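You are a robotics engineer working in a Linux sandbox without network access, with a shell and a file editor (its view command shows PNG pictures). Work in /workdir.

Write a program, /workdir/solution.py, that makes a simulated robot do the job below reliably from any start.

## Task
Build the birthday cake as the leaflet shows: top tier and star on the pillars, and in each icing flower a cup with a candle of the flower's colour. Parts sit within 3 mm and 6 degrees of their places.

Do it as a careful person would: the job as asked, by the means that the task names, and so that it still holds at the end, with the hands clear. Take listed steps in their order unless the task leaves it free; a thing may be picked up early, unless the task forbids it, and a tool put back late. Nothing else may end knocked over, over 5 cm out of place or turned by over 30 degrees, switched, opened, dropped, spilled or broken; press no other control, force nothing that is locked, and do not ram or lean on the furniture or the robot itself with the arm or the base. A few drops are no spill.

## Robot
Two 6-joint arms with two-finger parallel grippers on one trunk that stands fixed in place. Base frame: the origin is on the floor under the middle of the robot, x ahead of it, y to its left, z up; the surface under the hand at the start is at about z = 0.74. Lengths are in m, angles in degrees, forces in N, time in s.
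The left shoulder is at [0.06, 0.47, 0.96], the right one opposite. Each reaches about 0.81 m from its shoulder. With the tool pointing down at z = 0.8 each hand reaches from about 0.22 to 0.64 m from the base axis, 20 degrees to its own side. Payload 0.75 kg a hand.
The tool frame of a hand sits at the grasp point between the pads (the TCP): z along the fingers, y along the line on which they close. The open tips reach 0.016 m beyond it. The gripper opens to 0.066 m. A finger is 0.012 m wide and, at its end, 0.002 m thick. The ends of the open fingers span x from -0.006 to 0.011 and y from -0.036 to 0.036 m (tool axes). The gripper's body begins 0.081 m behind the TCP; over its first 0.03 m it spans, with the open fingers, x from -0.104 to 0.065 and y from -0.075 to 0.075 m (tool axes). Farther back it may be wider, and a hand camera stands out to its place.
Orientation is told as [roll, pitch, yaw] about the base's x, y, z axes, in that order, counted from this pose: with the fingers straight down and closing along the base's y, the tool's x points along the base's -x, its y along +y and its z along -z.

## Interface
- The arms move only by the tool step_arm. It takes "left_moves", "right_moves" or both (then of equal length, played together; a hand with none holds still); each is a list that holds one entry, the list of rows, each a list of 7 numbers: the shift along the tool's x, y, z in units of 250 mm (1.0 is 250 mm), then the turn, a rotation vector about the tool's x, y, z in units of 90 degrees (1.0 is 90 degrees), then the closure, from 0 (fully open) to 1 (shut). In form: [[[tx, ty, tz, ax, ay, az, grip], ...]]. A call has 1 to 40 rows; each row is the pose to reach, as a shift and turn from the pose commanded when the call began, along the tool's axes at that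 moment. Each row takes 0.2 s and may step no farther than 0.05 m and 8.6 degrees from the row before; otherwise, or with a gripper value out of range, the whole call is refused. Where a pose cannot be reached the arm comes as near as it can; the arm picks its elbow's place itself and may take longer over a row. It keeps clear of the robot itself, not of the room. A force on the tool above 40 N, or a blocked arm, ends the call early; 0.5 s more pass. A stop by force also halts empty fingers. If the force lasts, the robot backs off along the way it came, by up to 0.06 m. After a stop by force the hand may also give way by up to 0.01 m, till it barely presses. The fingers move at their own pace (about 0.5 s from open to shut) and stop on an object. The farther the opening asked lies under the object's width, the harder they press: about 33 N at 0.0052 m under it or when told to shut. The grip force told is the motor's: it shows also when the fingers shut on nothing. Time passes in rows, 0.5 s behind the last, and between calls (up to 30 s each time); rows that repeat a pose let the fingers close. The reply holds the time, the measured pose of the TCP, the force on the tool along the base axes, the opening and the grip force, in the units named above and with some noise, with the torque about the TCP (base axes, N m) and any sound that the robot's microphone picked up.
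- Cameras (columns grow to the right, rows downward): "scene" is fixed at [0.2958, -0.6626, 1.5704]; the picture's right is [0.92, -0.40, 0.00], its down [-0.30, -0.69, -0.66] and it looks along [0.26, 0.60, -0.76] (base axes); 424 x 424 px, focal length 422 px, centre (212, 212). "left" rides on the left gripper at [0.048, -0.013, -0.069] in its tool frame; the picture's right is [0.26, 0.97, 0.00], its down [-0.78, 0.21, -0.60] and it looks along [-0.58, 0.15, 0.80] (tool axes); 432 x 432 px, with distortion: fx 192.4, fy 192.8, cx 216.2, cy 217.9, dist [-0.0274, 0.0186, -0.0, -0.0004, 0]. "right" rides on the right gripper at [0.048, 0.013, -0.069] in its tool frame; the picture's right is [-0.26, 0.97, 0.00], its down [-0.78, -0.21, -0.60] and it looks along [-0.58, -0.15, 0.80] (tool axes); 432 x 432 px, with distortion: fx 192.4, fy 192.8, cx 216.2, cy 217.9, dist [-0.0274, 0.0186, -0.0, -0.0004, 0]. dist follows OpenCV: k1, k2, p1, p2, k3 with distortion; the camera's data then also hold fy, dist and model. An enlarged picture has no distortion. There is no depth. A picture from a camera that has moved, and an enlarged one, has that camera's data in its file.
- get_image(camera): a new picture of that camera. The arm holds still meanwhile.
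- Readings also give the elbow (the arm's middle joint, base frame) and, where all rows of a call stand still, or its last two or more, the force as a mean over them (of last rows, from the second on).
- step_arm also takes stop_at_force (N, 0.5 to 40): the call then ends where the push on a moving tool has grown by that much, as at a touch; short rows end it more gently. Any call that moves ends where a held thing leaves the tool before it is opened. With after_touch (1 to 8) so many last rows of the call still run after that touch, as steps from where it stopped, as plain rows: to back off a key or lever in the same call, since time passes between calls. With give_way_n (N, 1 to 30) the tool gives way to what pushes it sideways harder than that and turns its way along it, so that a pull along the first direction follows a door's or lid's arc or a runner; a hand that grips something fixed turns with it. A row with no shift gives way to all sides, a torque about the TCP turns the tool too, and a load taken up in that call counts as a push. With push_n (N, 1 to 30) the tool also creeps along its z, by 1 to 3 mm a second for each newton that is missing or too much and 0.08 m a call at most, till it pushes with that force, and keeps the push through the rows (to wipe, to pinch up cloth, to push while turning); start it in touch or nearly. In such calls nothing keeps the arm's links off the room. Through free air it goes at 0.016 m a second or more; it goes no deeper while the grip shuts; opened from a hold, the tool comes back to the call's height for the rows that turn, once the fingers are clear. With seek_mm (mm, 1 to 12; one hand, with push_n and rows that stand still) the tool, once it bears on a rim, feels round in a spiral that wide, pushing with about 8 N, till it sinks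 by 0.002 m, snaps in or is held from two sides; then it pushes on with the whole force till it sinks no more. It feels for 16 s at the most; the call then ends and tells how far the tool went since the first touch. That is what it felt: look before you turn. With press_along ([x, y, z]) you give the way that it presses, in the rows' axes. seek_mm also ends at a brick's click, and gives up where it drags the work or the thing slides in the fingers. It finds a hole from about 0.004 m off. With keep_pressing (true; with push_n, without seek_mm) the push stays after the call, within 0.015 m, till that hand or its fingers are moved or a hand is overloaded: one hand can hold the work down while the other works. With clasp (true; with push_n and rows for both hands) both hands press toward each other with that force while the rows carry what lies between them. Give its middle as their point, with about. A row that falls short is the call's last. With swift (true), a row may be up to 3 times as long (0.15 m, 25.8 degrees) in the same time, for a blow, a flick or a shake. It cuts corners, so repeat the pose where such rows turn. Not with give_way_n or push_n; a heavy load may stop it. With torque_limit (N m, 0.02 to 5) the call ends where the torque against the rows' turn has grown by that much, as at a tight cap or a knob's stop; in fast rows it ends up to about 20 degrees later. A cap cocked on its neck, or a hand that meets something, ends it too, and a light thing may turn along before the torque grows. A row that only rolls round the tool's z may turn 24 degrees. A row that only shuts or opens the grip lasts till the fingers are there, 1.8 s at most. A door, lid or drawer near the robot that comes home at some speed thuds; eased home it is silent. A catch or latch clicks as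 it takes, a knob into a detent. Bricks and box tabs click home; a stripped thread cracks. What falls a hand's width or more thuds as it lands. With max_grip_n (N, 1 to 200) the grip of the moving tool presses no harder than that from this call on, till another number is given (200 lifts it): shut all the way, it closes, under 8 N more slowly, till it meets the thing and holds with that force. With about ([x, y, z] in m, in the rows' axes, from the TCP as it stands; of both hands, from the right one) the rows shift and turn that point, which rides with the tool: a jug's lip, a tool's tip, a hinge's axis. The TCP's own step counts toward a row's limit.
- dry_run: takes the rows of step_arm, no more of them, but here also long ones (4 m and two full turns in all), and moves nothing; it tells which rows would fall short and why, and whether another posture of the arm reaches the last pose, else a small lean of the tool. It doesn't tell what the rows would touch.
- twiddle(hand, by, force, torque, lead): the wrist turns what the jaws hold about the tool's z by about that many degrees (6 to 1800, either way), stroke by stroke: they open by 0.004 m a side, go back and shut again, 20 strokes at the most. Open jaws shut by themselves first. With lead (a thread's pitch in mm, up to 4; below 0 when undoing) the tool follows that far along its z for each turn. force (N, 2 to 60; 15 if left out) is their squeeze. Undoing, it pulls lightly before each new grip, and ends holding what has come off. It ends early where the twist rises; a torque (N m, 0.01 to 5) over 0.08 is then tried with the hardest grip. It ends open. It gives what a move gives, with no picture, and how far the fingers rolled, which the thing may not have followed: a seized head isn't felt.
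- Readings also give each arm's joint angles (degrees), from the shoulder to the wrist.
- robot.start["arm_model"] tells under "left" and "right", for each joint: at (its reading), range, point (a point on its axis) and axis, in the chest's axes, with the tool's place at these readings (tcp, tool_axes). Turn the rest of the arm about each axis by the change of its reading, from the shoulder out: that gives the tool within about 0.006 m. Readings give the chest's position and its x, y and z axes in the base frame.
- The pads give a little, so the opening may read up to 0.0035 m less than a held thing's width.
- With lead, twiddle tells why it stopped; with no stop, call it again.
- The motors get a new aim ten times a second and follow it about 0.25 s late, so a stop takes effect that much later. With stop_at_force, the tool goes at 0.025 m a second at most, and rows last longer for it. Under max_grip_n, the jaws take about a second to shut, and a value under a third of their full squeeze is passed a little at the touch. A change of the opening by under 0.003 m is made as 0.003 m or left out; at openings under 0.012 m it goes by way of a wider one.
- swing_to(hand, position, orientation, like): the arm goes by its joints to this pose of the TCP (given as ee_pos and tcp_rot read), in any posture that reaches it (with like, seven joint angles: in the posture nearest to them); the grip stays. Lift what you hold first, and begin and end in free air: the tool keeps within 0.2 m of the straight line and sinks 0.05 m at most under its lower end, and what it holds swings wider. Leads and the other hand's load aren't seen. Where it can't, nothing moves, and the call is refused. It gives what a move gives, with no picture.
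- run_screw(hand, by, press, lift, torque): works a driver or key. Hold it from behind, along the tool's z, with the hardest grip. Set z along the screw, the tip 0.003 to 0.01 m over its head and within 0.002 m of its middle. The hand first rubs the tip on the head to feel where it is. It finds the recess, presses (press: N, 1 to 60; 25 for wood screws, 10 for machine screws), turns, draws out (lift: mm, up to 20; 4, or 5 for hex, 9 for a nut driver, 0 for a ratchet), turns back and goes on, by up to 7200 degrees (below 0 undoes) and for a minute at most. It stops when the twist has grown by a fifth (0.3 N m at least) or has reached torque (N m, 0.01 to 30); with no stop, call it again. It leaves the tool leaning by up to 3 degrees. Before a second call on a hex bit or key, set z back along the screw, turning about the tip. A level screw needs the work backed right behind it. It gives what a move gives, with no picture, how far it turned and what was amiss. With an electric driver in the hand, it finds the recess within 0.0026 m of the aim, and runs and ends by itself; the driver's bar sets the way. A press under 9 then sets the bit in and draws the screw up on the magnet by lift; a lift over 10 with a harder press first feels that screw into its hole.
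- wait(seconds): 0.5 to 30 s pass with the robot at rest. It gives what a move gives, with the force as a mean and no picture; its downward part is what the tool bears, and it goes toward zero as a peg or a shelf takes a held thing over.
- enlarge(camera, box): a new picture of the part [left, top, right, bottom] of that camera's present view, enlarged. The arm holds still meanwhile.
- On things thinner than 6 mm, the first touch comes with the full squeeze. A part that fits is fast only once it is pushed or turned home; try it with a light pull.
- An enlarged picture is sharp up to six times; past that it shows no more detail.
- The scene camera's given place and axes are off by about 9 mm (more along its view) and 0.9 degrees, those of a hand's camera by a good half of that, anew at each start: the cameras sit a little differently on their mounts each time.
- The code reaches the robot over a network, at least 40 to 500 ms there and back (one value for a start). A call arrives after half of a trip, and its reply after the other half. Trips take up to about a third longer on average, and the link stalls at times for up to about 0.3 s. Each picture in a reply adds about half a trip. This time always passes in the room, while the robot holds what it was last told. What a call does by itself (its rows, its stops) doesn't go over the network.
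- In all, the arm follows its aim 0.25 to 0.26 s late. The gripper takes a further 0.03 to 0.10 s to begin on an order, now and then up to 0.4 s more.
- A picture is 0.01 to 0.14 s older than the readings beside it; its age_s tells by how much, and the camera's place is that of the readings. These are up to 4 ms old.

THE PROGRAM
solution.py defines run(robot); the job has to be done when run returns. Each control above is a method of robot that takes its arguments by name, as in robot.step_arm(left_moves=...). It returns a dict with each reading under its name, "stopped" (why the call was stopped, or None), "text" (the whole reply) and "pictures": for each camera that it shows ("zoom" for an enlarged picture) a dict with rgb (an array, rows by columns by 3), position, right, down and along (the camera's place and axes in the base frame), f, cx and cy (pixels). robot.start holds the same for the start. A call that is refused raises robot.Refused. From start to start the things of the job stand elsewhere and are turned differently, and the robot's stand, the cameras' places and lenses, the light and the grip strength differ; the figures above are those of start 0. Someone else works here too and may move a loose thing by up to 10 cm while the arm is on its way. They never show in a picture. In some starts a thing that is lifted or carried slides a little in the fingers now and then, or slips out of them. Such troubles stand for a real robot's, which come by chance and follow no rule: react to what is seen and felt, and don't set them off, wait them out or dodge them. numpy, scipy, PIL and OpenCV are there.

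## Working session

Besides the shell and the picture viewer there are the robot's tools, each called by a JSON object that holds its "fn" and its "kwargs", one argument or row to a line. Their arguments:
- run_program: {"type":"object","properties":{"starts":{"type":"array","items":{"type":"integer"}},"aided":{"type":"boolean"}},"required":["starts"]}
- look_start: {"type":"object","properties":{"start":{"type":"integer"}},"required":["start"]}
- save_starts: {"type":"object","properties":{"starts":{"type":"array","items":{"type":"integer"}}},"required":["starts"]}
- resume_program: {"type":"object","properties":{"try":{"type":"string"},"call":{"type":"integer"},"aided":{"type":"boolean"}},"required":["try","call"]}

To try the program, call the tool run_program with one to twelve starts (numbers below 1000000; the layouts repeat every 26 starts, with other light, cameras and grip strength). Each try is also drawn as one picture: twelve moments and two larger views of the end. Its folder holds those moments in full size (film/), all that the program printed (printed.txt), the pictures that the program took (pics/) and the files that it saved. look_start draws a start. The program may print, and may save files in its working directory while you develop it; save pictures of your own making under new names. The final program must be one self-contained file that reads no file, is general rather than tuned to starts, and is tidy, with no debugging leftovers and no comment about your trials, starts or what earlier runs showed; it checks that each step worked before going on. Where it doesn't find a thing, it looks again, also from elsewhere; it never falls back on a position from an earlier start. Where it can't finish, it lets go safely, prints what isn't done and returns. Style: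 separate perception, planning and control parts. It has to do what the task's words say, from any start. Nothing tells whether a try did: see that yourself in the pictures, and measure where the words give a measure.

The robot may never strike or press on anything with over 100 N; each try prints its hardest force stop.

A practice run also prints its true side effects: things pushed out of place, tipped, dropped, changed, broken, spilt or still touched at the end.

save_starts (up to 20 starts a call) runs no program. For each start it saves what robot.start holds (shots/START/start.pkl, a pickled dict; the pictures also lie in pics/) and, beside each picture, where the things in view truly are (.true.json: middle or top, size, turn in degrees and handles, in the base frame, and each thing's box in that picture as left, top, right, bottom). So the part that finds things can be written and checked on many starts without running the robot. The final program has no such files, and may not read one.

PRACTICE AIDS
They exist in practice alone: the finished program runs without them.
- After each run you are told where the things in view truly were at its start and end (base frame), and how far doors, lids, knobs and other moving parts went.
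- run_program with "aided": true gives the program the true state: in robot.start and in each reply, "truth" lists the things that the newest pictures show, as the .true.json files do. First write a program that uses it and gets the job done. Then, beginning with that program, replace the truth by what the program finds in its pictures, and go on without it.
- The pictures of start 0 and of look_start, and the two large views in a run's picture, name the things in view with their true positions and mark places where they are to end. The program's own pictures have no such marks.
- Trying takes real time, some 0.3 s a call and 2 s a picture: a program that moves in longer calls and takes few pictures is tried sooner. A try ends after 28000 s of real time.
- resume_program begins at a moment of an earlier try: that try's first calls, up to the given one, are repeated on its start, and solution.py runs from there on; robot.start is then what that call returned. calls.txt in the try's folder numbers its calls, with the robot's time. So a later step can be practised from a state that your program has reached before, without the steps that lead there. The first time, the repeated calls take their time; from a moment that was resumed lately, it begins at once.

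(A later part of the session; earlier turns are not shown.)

View /workdir/pics/o.png

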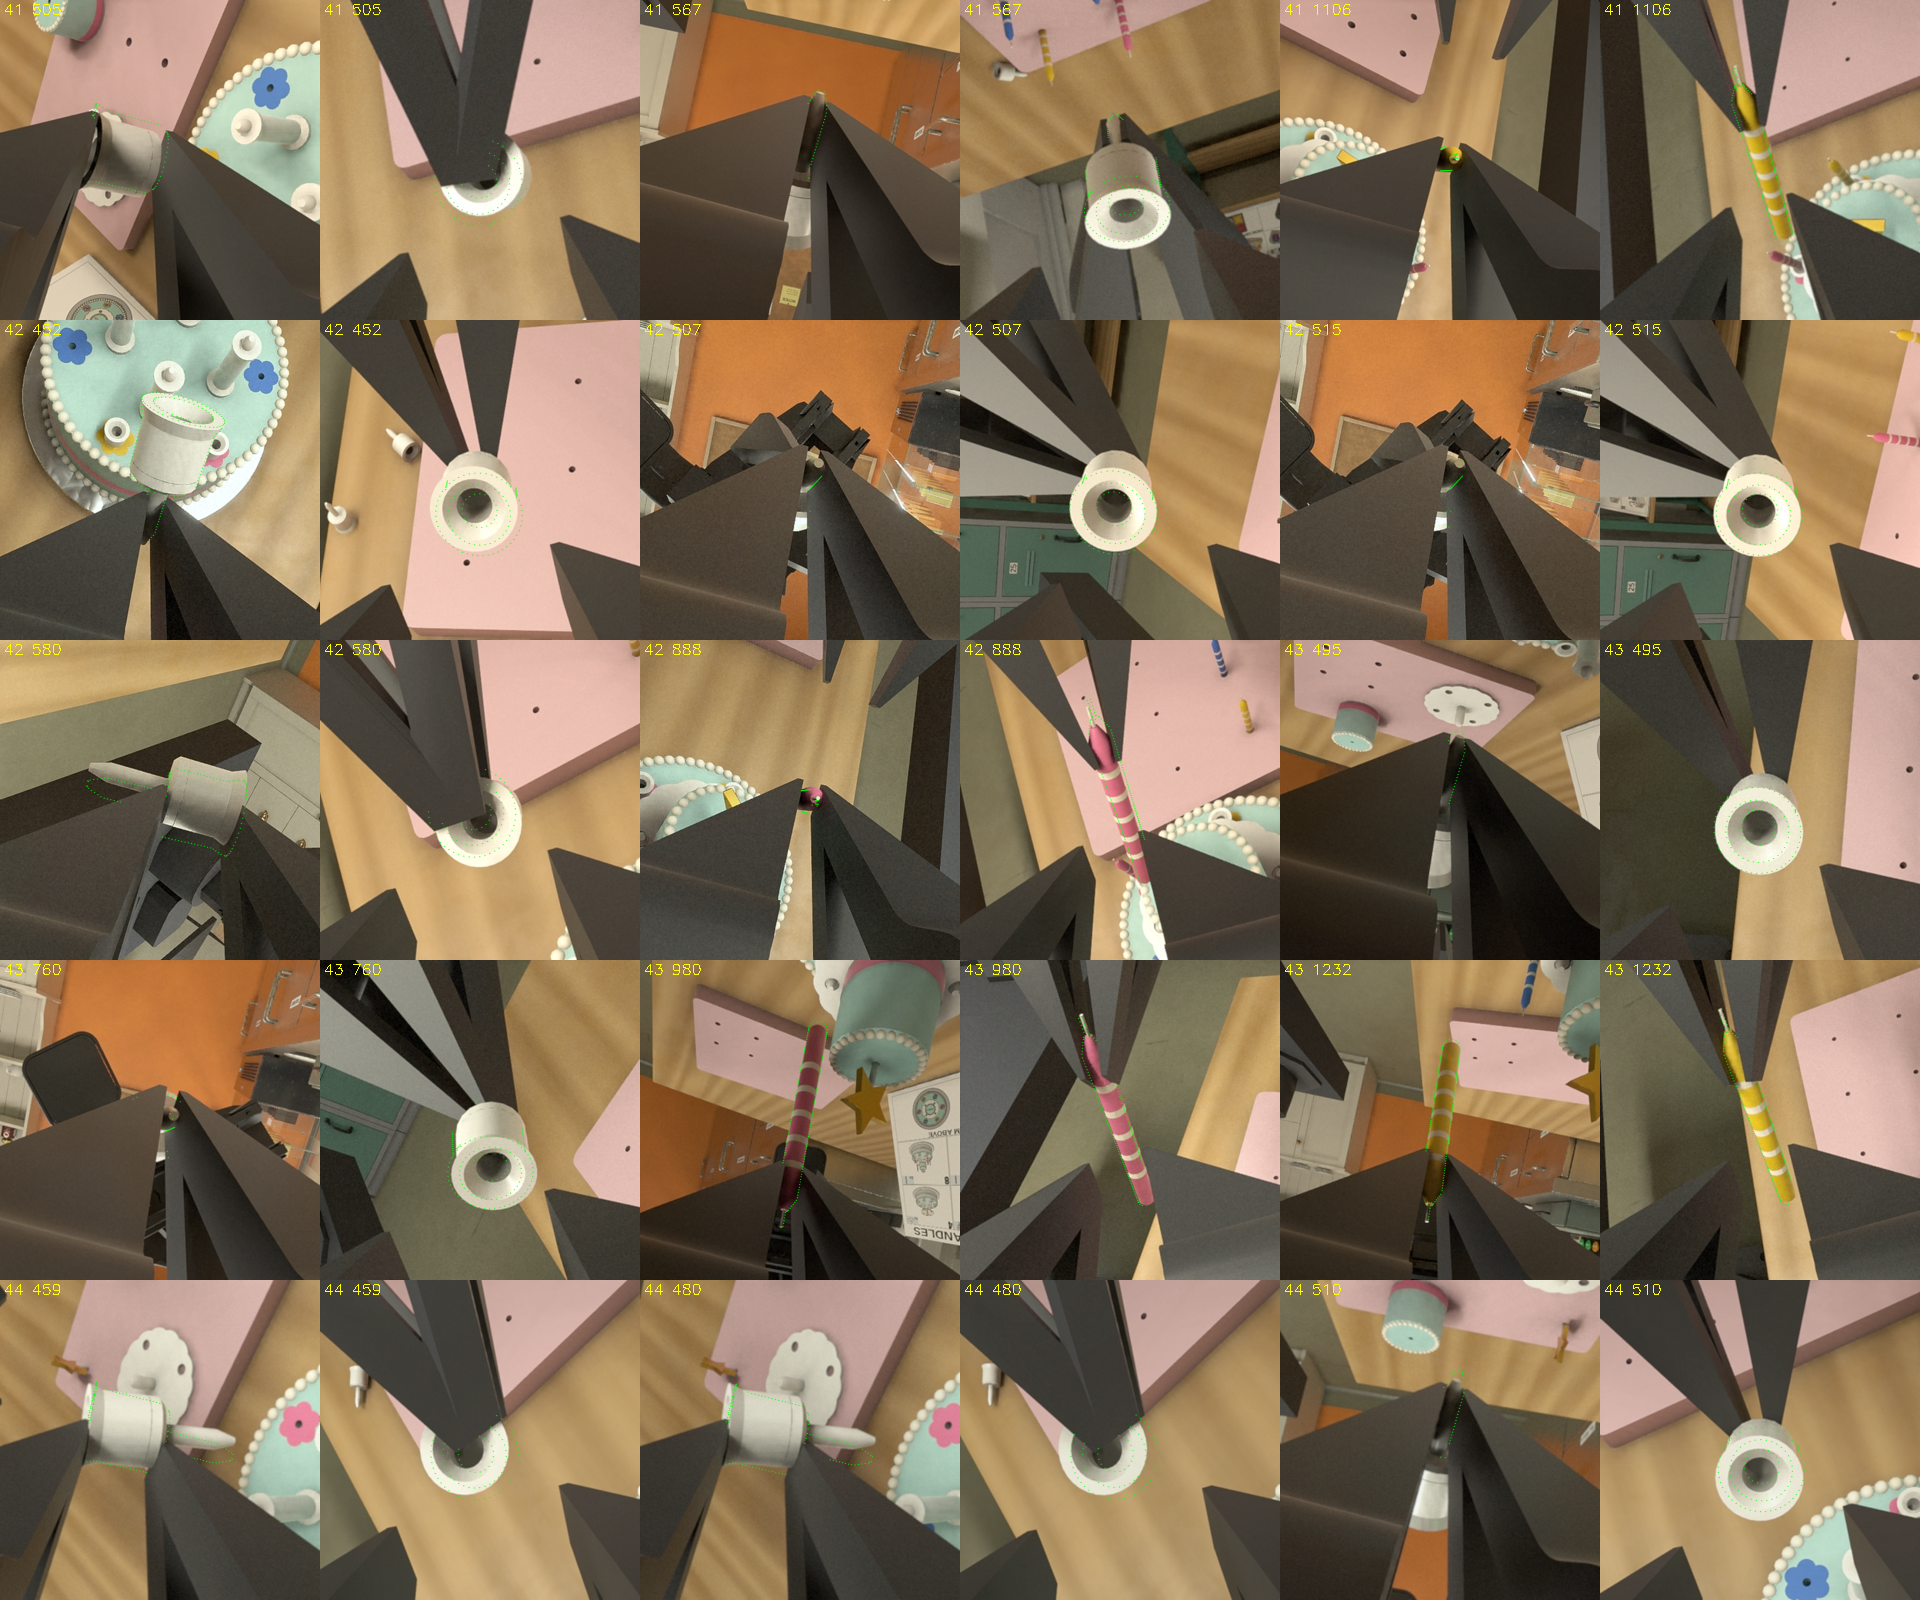

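```bash
cd /workdir; wc -l src/*.py; cat src/a_geometry.py src/b_models.py
```

```text
   206 src/a_geometry.py
   432 src/b_models.py
   210 src/c_fitting.py
   313 src/d_finding.py
   174 src/f_planning.py
   380 src/g_moves.py
   262 src/h_control.py
   313 src/i_scout.py
   151 src/j_handling.py
   118 src/k_job.py
  2559 total
"""Builds the birthday cake of the leaflet with two arms and their hand cameras.

Sections: geometry, models of the things, perception, planning, control, the job.
Lengths are in metres and angles in radians; a pose is a 4 x 4 matrix.
"""
import contextlib
import functools
import itertools

import cv2
import numpy as np
from scipy.optimize import least_squares
from scipy.spatial.transform import Rotation

MM = 1e-3
DEG = np.pi / 180
X, Y, Z = np.eye(3)
HANDS = ("left", "right")


class Trouble(Exception):
    """A step did not work; the caller may try it another way."""


# ======================================================================================
# Geometry
# ======================================================================================

def make_pose(rotation=np.eye(3), position=(0.0, 0.0, 0.0)):
    rotation, position = np.asarray(rotation), np.asarray(position)
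    pose = np.zeros(np.broadcast_shapes(rotation.shape[:-2], position.shape[:-1]) + (4, 4))
    pose[..., :3, :3], pose[..., :3, 3], pose[..., 3, 3] = rotation, position, 1.0
    return pose


def shift(offset):
    return make_pose(position=offset)


def turn(axis, angle):
    """The pose turned by an angle (or by each of many) about a unit axis."""
    angle = np.asarray(angle, float)[..., None, None]
    cross = np.cross(np.eye(3), axis)
    return make_pose(np.eye(3) + np.sin(angle) * cross + (1 - np.cos(angle)) * (cross @ cross))


def twist(six):
    """The pose given by a shift and a rotation vector."""
    return make_pose(Rotation.from_rotvec(six[..., 3:]).as_matrix(), six[..., :3])


def inverse(pose):
    back = np.swapaxes(pose[..., :3, :3], -1, -2)
    return make_pose(back, -(back @ pose[..., :3, 3:])[..., 0])


def apply(pose, points):
    """Points of a pose's frame in the outer frame; many poses give one set each."""
    points = np.asarray(points, float)
    if points.ndim == 1:
        return pose[..., :3, :3] @ points + pose[..., :3, 3]
    return points @ np.swapaxes(pose[..., :3, :3], -1, -2) + pose[..., None, :3, 3]


def difference(pose, base):
    """Shift and rotation vector, in the outer axes, that lead from base to pose."""
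    spin = pose[..., :3, :3] @ np.swapaxes(base[..., :3, :3], -1, -2)
    return np.concatenate([pose[..., :3, 3] - base[..., :3, 3],
                           Rotation.from_matrix(spin).as_rotvec()], -1)


def nudged(pose, six, pivot=None):
    """The pose shifted, and turned about a pivot (its origin if none), in the outer axes."""
    pivot = pose[:3, 3] if pivot is None else pivot
    return shift(pivot) @ twist(np.asarray(six, float)) @ shift(-pivot) @ pose


def planar(x, y, z, yaw):
    return shift(np.stack(np.broadcast_arrays(x, y, z), -1)) @ turn(Z, yaw)


def yaw_of(pose):
    return np.arctan2(pose[..., 1, 0], pose[..., 0, 0])


def bearing(vector):
    return np.arctan2(vector[..., 1], vector[..., 0])


def wrap(angle, period=2 * np.pi):
    return (angle + period / 2) % period - period / 2


def length(vector):
    return np.linalg.norm(vector, axis=-1)


def unit(vector):
    return vector / np.maximum(length(vector), 1e-12)[..., None]


def lean_of(pose):
    """Angle between a pose's z axis and the vertical."""
    return np.arccos(np.clip(pose[..., 2, 2], -1, 1))


def first_answer(answers):
    """The first of the answers that is not empty, or None."""
    return next(filter(None, answers), None)


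def combinations(*ranges):
    """Every combination of the given values, as one flat array for each."""
    return [a.ravel() for a in np.meshgrid(*ranges, indexing="ij")]


TOOL_DOWN = make_pose(np.diag([-1.0, 1.0, -1.0]))


def tool_attitude(heading, tilt, spin=0.0):
    """The tool pointing down, tilted towards a heading, then spun about its own axis."""
    return turn(Z, heading) @ turn(Y, -np.asarray(tilt)) @ TOOL_DOWN @ turn(Z, spin)


class Kinematics:
    """One arm: its nominal chain, and the errors by which the true arm differs from it."""

    UPPER_ARM = np.array([0.05955, 0.0, 0.3])
    FOREARM, WRIST_TO_TCP = 0.3, 0.1998
    LOW = np.array([-170, -95, 20, -150, 12, -170]) * DEG
    HIGH = np.array([170, 69, 170, 150, 122, 170]) * DEG
    # Expected size of the errors: joint offsets, pose of the arm's base, pose of the camera.
    SPREAD = np.r_[[2 * DEG] * 6, [3 * MM] * 3, [0.4 * DEG] * 3, [3.5 * MM] * 3, [0.5 * DEG] * 3]

    def __init__(self, hand):
        side = 1 if hand == "left" else -1
        self.signs = np.array([-side, 1, 1, -side, 1, -side])
        self.shoulder = np.array([0.06, 0.47 * side, 0.96])
        axes = [[0.2555 * side, -0.7756, -0.5773], [0.9668, 0.2048 * side, 0.1527 * side],
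                [0.0, -0.5971, 0.8021]]
        self.mount = make_pose(Rotation.from_matrix(axes).as_matrix(),
                               [0.0478, -0.0127 * side, -0.0694])
        self.errors = np.zeros(18)

    def links(self, q):
        """Nominal elbow point, wrist point and tool pose at joint readings q."""
        q = np.moveaxis(np.asarray(q), -1, 0)
        elbow = shift(self.shoulder) @ turn(Z, q[0]) @ turn(Y, q[1]) @ shift(self.UPPER_ARM)
        wrist = elbow @ turn(Y, q[2]) @ shift(self.FOREARM * Z)
        tool = wrist @ turn(Z, q[3]) @ turn(Y, q[4]) @ turn(Z, q[5]) @ shift(self.WRIST_TO_TCP * Z)
        return elbow[..., :3, 3], wrist[..., :3, 3], tool

    def nominal(self, q):
        return self.links(q)[2]

    def nominal_joints(self, tool):
        """Joint readings for nominal tool poses; NaN beyond the arm's length."""
        wrist = apply(tool, -self.WRIST_TO_TCP * Z) - self.shoulder
        upper, offset = length(self.UPPER_ARM), np.arctan2(self.UPPER_ARM[0], self.UPPER_ARM[2])
        cosine = (length(wrist) ** 2 - upper ** 2 - self.FOREARM ** 2) / (2 * upper * self.FOREARM)
        bend = np.arccos(np.where(np.abs(cosine) <= 1, cosine, np.nan))
        pitch = (np.arctan2(length(wrist[..., :2]), wrist[..., 2])
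                 - np.arctan2(self.FOREARM * np.sin(bend), upper + self.FOREARM * np.cos(bend)))
        rest = turn(Y, -pitch - bend) @ turn(Z, -bearing(wrist)) @ tool
        return np.stack([bearing(wrist), pitch - offset, bend + offset, bearing(rest[..., :3, 2]),
                         lean_of(rest), np.arctan2(rest[..., 2, 1], -rest[..., 2, 0])], -1)

    def base(self):
        return shift(self.shoulder) @ twist(self.errors[6:12]) @ shift(-self.shoulder)

    def tool(self, q):
        """True tool pose at joint readings q."""
        return self.base() @ self.nominal(q + self.errors[:6])

    def eye(self):
        """True pose of the camera in the tool frame."""
        return self.mount @ twist(self.errors[12:])

    def joints(self, tool):
        """Joint readings that give true tool poses; NaN outside the working ranges."""
        q = self.nominal_joints(inverse(self.base()) @ tool) - self.errors[:6]
        return np.where(self.allows(q)[..., None], q, np.nan)

    def allows(self, q):
        housing_at_forearm = (q[..., 4] > 98 * DEG) & (np.abs(q[..., 5]) > 105 * DEG)
        return ((q >= self.LOW) & (q <= self.HIGH)).all(-1) & ~housing_at_forearm

    def friction(self, q):
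        """Lower and upper edge of the band in which each joint rests beside its aim."""
        elbow, wrist, tool = self.links(q)
        outward, forearm = apply(turn(Z, q[..., 0]), X), unit(wrist - elbow)
        weight = ((7.4 * (elbow - self.shoulder) + 12.3 * (wrist - self.shoulder)) * outward).sum(-1)
        per_weight = np.multiply.outer(weight, [0, 1, 0, 0, 0, 0])
        roll = np.multiply.outer(np.cross(forearm, tool[..., :3, 2])[..., 2], [0, 0, 0, -0.4, 0, 0])
        middle = np.array([0, 0.17, 0.28, 0, 0.03, 0]) + 0.17 * per_weight + roll
        half = np.array([0.13, 0.25, 0.45, 0.17, 0.25, 0.2]) + 0.12 * per_weight
        return np.stack([middle - half, middle + half]) * DEG

    def read(self, angles, tool):
        """Joints from a reading: the told angles, sharpened by the told pose of the tool."""
        q = np.radians(np.array(angles)[[0, 1, 3, 4, 5, 6]]) * self.signs
        around = self.nominal(q + np.vstack([np.zeros(6), np.eye(6) * 1e-5]))
        scale = np.repeat([1 / 0.08e-3, 1 / 0.6e-3], 3)
        system = np.vstack([(difference(around[1:], around[0]) / 1e-5 * scale).T, np.eye(6) / 0.6e-3])
        wanted = np.r_[difference(tool, around[0]) * scale, np.zeros(6)]
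        return q + np.linalg.lstsq(system, wanted, rcond=None)[0]


# ======================================================================================
# Models of the things (dimensions are written in millimetres)
# ======================================================================================

TABLE_Z, BOARD_TOP, CAKE_TOP = 0.74, 0.76, 0.822
FOIL_RADIUS, FOIL_TOP = 0.105, 0.752
FLOWER_COLOURS = ("pink", "blue", "yellow") * 2
FLOWERS = apply(turn(Z, np.arange(6) * 60 * DEG), 66 * MM * X)
PILLAR_HOLES = np.array([[26, 26, 0], [-26, 26, 0], [-26, -26, 0], [26, -26, 0]]) * MM


class Section:
    """Signed distance to a plane polygon, from a table."""

    def __init__(self, polygon):
        self.cell = max(0.1 * MM, np.ptp(polygon, axis=0).max() / 700)
        self.low, self.high = polygon.min(0) - 15 * MM, polygon.max(0) + 15 * MM
        mask = np.zeros(((self.high - self.low) / self.cell).astype(int)[::-1] + 2, np.uint8)
        cv2.fillPoly(mask, [np.rint((polygon - self.low) / self.cell).astype(np.int32)], 1)
        outside, inside = (cv2.distanceTransform(m, cv2.DIST_L2, 5) for m in (1 - mask, mask))
        self.table = (outside - np.maximum(inside - 1, 0)) * self.cell

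    def __call__(self, a, b):
        a_in, b_in = np.clip(a, self.low[0], self.high[0]), np.clip(b, self.low[1], self.high[1])
        cells = [((v - low) / self.cell + 0.5).astype(int) for v, low in zip((a_in, b_in), self.low)]
        return self.table[cells[1], cells[0]] + np.hypot(a - a_in, b - b_in)


def sampled(curve, spacing):
    """Evenly spaced points of a polyline, with its direction at each."""
    run = np.r_[0, np.cumsum(length(np.diff(curve, axis=0)))]
    count = max(1, int(round(run[-1] / spacing)))
    at = (np.arange(count) + 0.5) * run[-1] / count
    piece = np.searchsorted(run, at) - 1
    along = unit(curve[piece + 1] - curve[piece])
    return curve[piece] + along * (at - run[piece])[:, None], along


def circle(radius, centre=(0.0, 0.0, 0.0)):
    return apply(turn(Z, np.linspace(0, 2 * np.pi, 73)), radius * X) + centre


def rosette(lobes, distance, radius, phase=0.0):
    """Closed outline of a ring of overlapping discs."""
    angle = np.linspace(0, 2 * np.pi, lobes * 12 + 1)
    off = wrap(angle, 2 * np.pi / lobes)
    reach = distance * np.cos(off) + np.sqrt(radius ** 2 - (distance * np.sin(off)) ** 2)
    return apply(turn(Z, angle + phase), X) * reach[:, None]


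class Lathe:
    """A solid of revolution about z. Profile rows: radius, height, and 1 where an edge shows."""

    def __init__(self, profile):
        self.profile = np.array(profile, float)[:, :2] * MM
        self.curves = [circle(r, z * Z) for (r, z), row in zip(self.profile, profile) if row[2]]
        self.section = Section(np.vstack([self.profile, self.profile[::-1] * [-1, 1]]))
        self.corners = np.vstack([circle(r, z * Z)[::3] for r, z in self.profile])

    def distance(self, points):
        return self.section(np.hypot(points[..., 0], points[..., 1]), points[..., 2])

    def outlines(self, eye):
        """The lines along which the curved faces turn away from an eye."""
        lines = []
        for (r0, z0), (r1, z1) in zip(self.profile, self.profile[1:]):
            if z1 - z0 > 1.5 * MM:
                cosine = (r0 + (r1 - r0) * (eye[2] - z0) / (z1 - z0)) / (length(eye[:2]) + 1e-9)
                if abs(cosine) < 0.9:
                    for angle in bearing(eye) + np.arccos(cosine) * np.array([-1, 1]):
                        out = np.array([np.cos(angle), np.sin(angle), 0])
                        lines.append(np.array([r0 * out + z0 * Z, r1 * out + z1 * Z]))
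        return lines


class Prism:
    """A polygon in the xy plane of a frame, drawn out along its z from low to high."""

    def __init__(self, polygon, low, high, frame=np.eye(4)):
        polygon, self.low, self.high = np.array(polygon, float) * MM, low * MM, high * MM
        self.section, self.inward = Section(polygon), inverse(frame)
        ring = np.c_[np.vstack([polygon, polygon[:1]]), np.zeros(len(polygon) + 1)]
        faces = [apply(frame, ring + z * Z) for z in (self.low, self.high)]
        self.curves = faces + ([np.array(p) for p in zip(*faces)][1:] if len(polygon) < 12 else [])
        self.corners = np.vstack(faces)

    def distance(self, points):
        p = apply(self.inward, points)
        across = self.section(p[..., 0], p[..., 1])
        along = np.maximum(self.low - p[..., 2], p[..., 2] - self.high)
        return (np.hypot(np.maximum(across, 0), np.maximum(along, 0))
                + np.minimum(np.maximum(across, along), 0))

    def outlines(self, eye):
        return []


class Shape:
    """Solids that make up a thing, and the curves that show on it as edges in a picture."""

    def __init__(self, solids, spacing, marks=(), marks_only=False):
        self.solids, self.spacing, self.marks_only = solids, spacing * MM, marks_only
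        curves = list(marks) + [c for s in solids for c in s.curves if not marks_only]
        self.fixed_edges = [sampled(c, self.spacing) for c in curves]
        self.corners = np.vstack([s.corners for s in solids])
        self.centre = (self.corners.min(0) + self.corners.max(0)) / 2
        self.radius = length(self.corners - self.centre).max()

    def distance(self, points):
        return np.min([s.distance(points) for s in self.solids], axis=0)

    def core(self):
        """Balls that fill the shape along its z axis: their centres and radii."""
        low, high = self.corners[:, 2].min(), self.corners[:, 2].max()
        centres = np.outer(np.linspace(low, high, int((high - low) / 0.008) + 2), Z)
        return centres, np.maximum(-self.distance(centres), 0)

    def edges(self, eye):
        """Points on the edges and their directions, for an eye given in the shape's frame."""
        lines = [] if self.marks_only else [l for s in self.solids for l in s.outlines(eye)]
        edges = self.fixed_edges + [sampled(l, self.spacing / 1.5) for l in lines]
        return np.vstack([e[0] for e in edges]), np.vstack([e[1] for e in edges])


UPRIGHT = turn(X, np.pi / 2)    # a prism's polygon in the xz plane

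# A part's origin is the point of its axis that comes to lie on the surface that bears it.
CAKE = Shape(
    [Lathe([(0, -82, 0), (105, -82, 0), (105, -70, 0), (92, -70, 0), (92, -35, 0), (87, -33, 0),
            (87, 4, 0), (81, 4, 0), (79, 0, 0), (0, 0, 0)])], 2.0,
    [rosette(6, 7.4 * MM, 5.5 * MM) + f for f in FLOWERS] + [circle(2.3 * MM, f) for f in FLOWERS]
    + [circle(4.2 * MM, h) for h in PILLAR_HOLES], marks_only=True)
ICING = Shape([Lathe([(0, -82, 0), (96, -82, 0), (96, -33, 0), (91, -31, 0), (91, 6, 0), (0, 6, 0)])], 2.0)
PILLAR = Shape([Lathe([
    (0, -36, 0), (1.5, -36, 0), (3.8, -30, 0), (3.8, 0, 0), (10, 0, 1), (10, 3, 1), (7, 6, 1), (7, 44, 0),
    (9, 47, 0), (9, 50, 1), (3.5, 50, 1), (3.5, 54, 0), (2, 57, 1), (0, 57, 0)])], 1.5)
CUP = Shape([Lathe([
    (0, -15.6, 0), (0.7, -15.4, 1), (2, -12, 0), (2, 0, 0), (6, 0, 1), (7, 1, 0), (7, 12, 0), (8, 14.5, 0),
    (8, 15, 1), (5.8, 15, 1), (3.3, 12.5, 1), (3.3, 3, 0), (0, 3, 0)])], 1.0)
CANDLE = Shape([Lathe([
    (0, 0, 0), (3, 0, 1), (3, 56, 0), (1, 60, 1), (0.4, 60, 0), (0.4, 65, 0), (0, 65, 0)])], 1.2)
PLATE = Shape(
    [Prism(rosette(16, 34.5, 14.5)[:-1, :2], 0, 3.5),
     Lathe([(0, 3.5, 0), (6, 3.5, 1), (6, 24.5, 0), (3.5, 28.5, 1), (0, 28.5, 0)])], 2.0,
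    [circle(4.5 * MM, h + 3.5 * MM * Z) for h in PILLAR_HOLES])
TIER = Shape([Lathe([
    (0, 0, 0), (29, 0, 0), (29.3, 2.2, 1), (29.3, 12, 1), (29, 12, 0), (29, 46, 1), (28.3, 46, 0), (28.6, 47.2, 0),
    (28, 48.5, 0), (26.3, 49.2, 0), (24.6, 48.5, 0), (24, 47.2, 0), (24.3, 46, 0), (2.3, 46, 1), (2.3, 30, 0),
    (0, 30, 0)])], 2.0)
STAR = Shape(
    [Prism([(r * np.sin(k * np.pi / 5), 27 + r * np.cos(k * np.pi / 5))
            for k, r in enumerate([19.7, 8.6] * 5)], -2.5, 2.5, UPRIGHT),
     Lathe([(0, -15, 0), (1, -15, 0), (2, -11, 0), (2, 19, 0), (0, 19, 0)])], 1.2)
BOARD = Shape([Prism([(-110, -140), (110, -140), (110, 140), (-110, 140)], -20, 0)], 5.0)
LEAFLET = Shape([Prism([(-96.5, 0), (96.5, 0), (0, 265)], -210, 210, UPRIGHT)], 8.0)


class Finger:
    """A tapered finger in the tool frame, with its pad in the plane y = 0 and its back at +y."""

    HEIGHTS = np.array([-71, -45, -30, -20, 0, 16]) * MM
    X_LOW = np.array([-23, -27, -20, -15.5, -6.5, 0]) * MM
    X_HIGH = np.array([23, 29, 21, 18.5, 12.5, 8.5]) * MM
    THICKNESS = np.array([32, 28, 22, 17.5, 8, 2]) * MM
    curves = ()

    def __init__(self):
        heights = np.r_[16:-9:-3, -13:-72:-5] * MM
        self.corners = np.vstack([self.section(z) for z in heights])

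    def section(self, z):
        """Points round the finger at a height."""
        low, high, thickness = self.limits(z)
        faces = [[x, y, z] for x in np.linspace(low, high, 4 if z > -0.02 else 7) for y in (0, thickness)]
        flanks = [[x, y, z] for x in (low, high) for y in np.linspace(0, thickness, int(thickness / 0.008) + 2)[1:-1]]
        return np.array(faces + flanks)

    def limits(self, z):
        return [np.interp(z, self.HEIGHTS, v) for v in (self.X_LOW, self.X_HIGH, self.THICKNESS)]

    def distance(self, points):
        x, y, z = np.moveaxis(points, -1, 0)
        low, high, thickness = self.limits(z)
        bevel = 0.45 * (x - self.X_HIGH[-1]) - 0.9 * y
        return np.max([low - x, x - high, -y, y - thickness, bevel,
                       z - self.HEIGHTS[-1], self.HEIGHTS[0] - z], axis=0)


class Box:
    curves = ()

    def __init__(self, *spans):
        self.low, self.high = np.array(spans, float).T * MM
        rulers = [np.linspace(a, b, min(12, int((b - a) / 0.016) + 2)) for a, b in zip(self.low, self.high)]
        points = np.stack(combinations(*rulers), -1)
        self.corners = points[self.distance(points) > -1e-6]

    def distance(self, points):
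        beyond = np.maximum(self.low - points, points - self.high)
        return length(np.maximum(beyond, 0)) + np.minimum(beyond.max(-1), 0)


FINGER = Shape([Finger()], 1.0)
PALM = Shape([Box((-23, 23), (-76, 76), (-97, -71)), Box((23, 66), (-26, 26), (-93, -66)),
              Box((-40, 13), (-62, 62), (-132, -97)), Box((-105, -50), (-32, 32), (-137, -95)),
              Box((-38, 38), (-38, 38), (-230, -132))], 1.0)
LINK = Shape([Box((-45, 45), (-45, 45), (-30, 330))], 1.0)
STAND = Shape([Box((-300, 171), (-640, 640), (770, 833))]
              + [Box((-10, 192), span, (831, 853)) for span in ((380, 560), (-560, -380))]
              + [Box((-10, 130), span, (838, 1000)) for span in ((400, 540), (-540, -400))], 1.0)
TABLE = Shape([Box((100, 1500), (-1200, 1200), (440, 740))], 1.0)
LOW_THINGS = Shape([Box((170, 1200), (-800, 800), (700, 860))], 1.0)    # room for all but the leaflet
BACKDROP = Shape([Box((130, 730), (-800, 800), (700, 1030))], 1.0)      # for that, behind the cake
MIRROR = np.diag([1.0, -1.0, 1.0, 1.0])


class Thing:
    """Something in the room: a shape at a pose."""

    def __init__(self, name, shape, pose):
        self.name, self.shape, self.pose = name, shape, pose

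    @property
    def centre(self):
        return apply(self.pose, self.shape.centre)


ROBOT_BODY = Thing("stand", STAND, np.eye(4))


def clearance(things, points, limit=0.03):
    """Distance from each point to the nearest of the things, up to a limit; negative inside."""
    flat = points.reshape(-1, 3)
    nearest = np.full(len(flat), limit)
    low, high = flat.min(0, initial=np.inf) - limit, flat.max(0, initial=-np.inf) + limit
    for thing in things:
        centre, radius = thing.centre, thing.shape.radius
        if (centre + radius < low).any() or (centre - radius > high).any():
            continue
        near = np.flatnonzero(np.abs(flat[:, 2] - centre[2]) < radius + limit)
        near = near[np.abs(flat[near, 1] - centre[1]) < radius + limit]
        near = near[np.abs(flat[near, 0] - centre[0]) < radius + limit]
        if len(near):
            local = apply(np.linalg.inv(thing.pose), flat[near])
            nearest[near] = np.minimum(nearest[near], thing.shape.distance(local))
    return nearest.reshape(points.shape[:-1])


def resting(height, lean=0):
    """A part's pose over the point of a surface on which it rests."""
    return shift(height * MM * Z) @ turn(Y, lean * DEG)


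FULL_OPENING = 0.066
PAD_X = 4 * MM    # the middle of the pads, beside the TCP
PADS = np.array([PAD_X, 0, 10 * MM])
SIDES = np.arange(0, 360, 10) * DEG


def finger_poses(tool, opening):
    return [tool @ side @ shift(Y * opening / 2) for side in (np.eye(4), MIRROR)]


class Grip:
    """A way to hold a part: tool poses in its frame, and the widths shut on it and open round it."""

    def __init__(self, shape, poses, width, opening, cost=0.0, sides=SIDES):
        self.shape, self.poses, self.cost, self.sides = shape, poses, cost, sides
        self.width, self.opening = width * MM, opening * MM

    def is_met_at(self, opening, leeway=0.0):
        """Whether shut fingers at an opening hold the part; the pads give a little."""
        least = max(self.width * (1 - leeway) - 4 * MM, 0.7 * MM)
        return least < opening < self.width * (1 + leeway) + 1.5 * MM

    def grasps(self):
        """The poses at which the pads close on the part (rows), from each of its sides (columns)."""
        fits = np.ones(len(self.poses), bool)
        for fingers in finger_poses(self.poses, self.width + 0.9 * MM):
            fits &= self.shape.distance(apply(fingers, FINGER.corners)).min(-1) > 0
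            fits &= FINGER.distance(apply(np.linalg.inv(fingers), self.shape.corners)).min(-1) > 0
        return turn(Z, self.sides) @ self.poses[fits, None]


def across(*holds):
    """Tool poses that close across a part's axis; a hold is a height on it and a reach along the fingers."""
    attitudes = tool_attitude(0.0, np.arange(-180, 180, 5) * DEG)
    return np.concatenate([shift(height * MM * Z) @ attitudes @ shift(-PAD_X * X - reach * MM * Z)
                           for height, reach in holds])


def endwise(height, off_axis):
    """Tool poses that close along a part's axis, at a height and some way off the axis."""
    swing, spin = combinations(np.arange(-60, 61, 15) * DEG, [np.pi / 2, -np.pi / 2])
    return (shift(MM * (height * Z + off_axis * X)) @ tool_attitude(np.pi + swing, np.pi / 2, spin)
            @ shift(-PAD_X * X - 13 * MM * Z))


class Kind:
    """A sort of part: its shape and look, how it is held, and how it rests."""

    def __init__(self, shape, depth, look, in_hole, stances, grips, other_grips=(), symmetry=0, squeeze=200):
        self.shape, self.look, self.squeeze = shape, look, squeeze    # look: a colour, and points of it
        self.depth = depth * MM                                       # how far it is in when it sits
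        self.rise = self.depth + 0.02                                 # how high the hand comes and goes
        self.middle = shape.corners[:, 2].max() / 2 * Z               # of what shows when it sits
        self.in_hole, self.stances = in_hole, stances                 # in a board's hole; on a surface
        self.grips = [Grip(shape, *grip) for grip in grips]
        self.other_grips = [Grip(shape, *grip) for grip in other_grips]    # only to lay it elsewhere
        self.symmetry = symmetry                                      # equal turns; 0 for a round part


def on_axis(*heights):
    return np.outer(heights, Z) * MM


KINDS = {
    "pillar": Kind(
        PILLAR, 36, ("white speck", on_axis(3, 25, 47, 50)), resting(19), [resting(10, 91)],
        [(across((22, 9), (30, 9)), 14, 26)], [(across((-14, 12)), 7.6, 16, 0.5)]),
    "cup": Kind(
        CUP, 15, ("white speck", on_axis(3, 8, 13)), resting(0), [resting(7, 86), resting(15, 180)],
        [(across((8, 12), (9, 13.5)), 16, 24)],
        [(across((-8, 12), (-8, 13.5)), 4, 12, 0.4), (endwise(7.5, 5.5), 15, 23, 0.5),
         (endwise(7.5, 7.5), 15, 23, 1.0), (endwise(7.5, 9), 15, 23, 2.0)]),
    "plate": Kind(
        PLATE, 7, ("white", circle(43 * MM, 4 * MM * Z)[:-1:6]), None, [resting(0)],
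        [(across((16, 9)), 12, 20)], symmetry=4),
    "tier": Kind(
        TIER, 25, ("mint", circle(20 * MM, 46 * MM * Z)[:-1:9]), None, [resting(0), resting(29.3, 90)],
        [(across((30, 4)), 58, 66)], squeeze=4),
    "star": Kind(
        STAR, 15, ("gold speck", on_axis(22, 27, 33)), resting(-2), [shift(2.5 * MM * Z) @ UPRIGHT],
        [(across((27, 8)), 5, 13, 0.0, SIDES[::18]),
         (turn(Z, np.pi / 2) @ across((33, 10), (33, 14.5)), 37.5, 46, 0.6, SIDES[::18])], symmetry=2),
    "candle": Kind(
        CANDLE, 12, ("{} speck", on_axis(22, 29, 36, 44, 53)), resting(-17), [resting(3, 90)],
        [(across((38, 9), (46, 9)), 6, 14), (across((32, 11), (50, 14)), 6, 14, 0.4)],
        [(across((24, 13), (51, 13)), 6, 14)]),
}


class Part(Thing):
    def __init__(self, name, pose, colour=None):
        super().__init__(name, KINDS[name].shape, pose)
        self.kind, self.colour, self.was_laid = KINDS[name], colour, False


class Place:
    """Where a part belongs, in the cake's frame, and the place of the part that takes it up."""

    def __init__(self, name, position, colour=None, support=None):
        self.name, self.kind, self.colour, self.support = name, KINDS[name], colour, support
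        self.local, self.part = shift(position), None

    def __str__(self):
        return f"{self.colour} {self.name}" if self.colour else self.name


class World:
    """What is known of the table: the cake with its places, the fixtures and the loose parts."""

    def __init__(self):
        self.cake, self.cake_home = Thing("cake", CAKE, None), None
        self.table = Thing("table", TABLE, np.eye(4))
        self.fixtures = [ROBOT_BODY]
        self.loose, self.lost = [], []
        self.failures = []    # tool poses at which a part could not be taken
        self.unseen = []      # room that may hold unknown things
        cups = [Place("cup", flower) for flower in FLOWERS]
        plate = Place("plate", 50 * MM * Z)
        tier = Place("tier", 53.5 * MM * Z, support=plate)
        candles = [Place("candle", flower + 3 * MM * Z, colour, cup)
                   for flower, colour, cup in zip(FLOWERS, FLOWER_COLOURS, cups)]
        self.steps = [    # the leaflet's steps, in its order
            [Place("pillar", hole) for hole in PILLAR_HOLES], cups, [plate], [tier],
            [Place("star", 99.5 * MM * Z, support=tier)], candles[0::3], candles[1::3], candles[2::3]]
        self.places = [place for step in self.steps for place in step]

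    def move_cake(self, pose):
        for part in self.seated():
            part.pose = pose @ inverse(self.cake.pose) @ part.pose
        self.cake.pose = pose

    def seat(self, place):
        """Where a part belongs now: over the axis of the part that takes it up, if there is one."""
        pose = self.cake.pose @ place.local
        if place.support and place.support.part:
            mouth = place.local[2, 3] - place.support.local[2, 3] + place.kind.depth
            pose[:2, 3] = apply(place.support.part.pose, mouth * Z)[:2]
        return pose

    def is_seated(self, place):
        """Whether a place's part lies within what the task allows, with a margin."""
        pose, symmetry = place.part.pose, place.kind.symmetry
        off = difference(pose, self.seat(place))[:3]
        twisted = wrap(yaw_of(pose) - yaw_of(self.cake.pose), 2 * np.pi / symmetry) if symmetry else 0.0
        LOG('sits', off / MM, float(lean_of(pose) / DEG), float(twisted / DEG))
        return length(off) < 2.5 * MM and max(lean_of(pose), abs(twisted)) < 5.5 * DEG

    def open_places(self):
        """The empty places of the first step that is not finished."""
        return first_answer([place for place in step if not place.part] for step in self.steps) or []

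    def around(self, without=(), cake=None):
        """Everything that may be in the way, with the cake and its parts at another pose if given."""
        change = np.eye(4) if cake is None else cake @ inverse(self.cake.pose)
        moved = [self.cake] + self.seated() if cake is not None else []
        return [Thing(thing.name, thing.shape, change @ thing.pose) if thing in moved else thing
                for thing in [self.table] + self.things() if thing not in without]

    def seated(self):
        return [place.part for place in self.places if place.part]

    def named(self, *names):
        return [thing for thing in self.things() if thing.name in names]

    def parts_for(self, place):
        return [part for part in self.loose if (part.name, part.colour) == (place.name, place.colour)]

    def missing(self, place):
        """How many of the parts that belong in places like this one are not known."""
        alike = [p for p in self.places if (p.name, p.colour) == (place.name, place.colour)]
        return sum(p.part is None for p in alike) - len(self.parts_for(place))

    def things(self):
        cake = [] if self.cake.pose is None else [self.cake]
        return self.fixtures + cake + self.seated() + self.loose
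```

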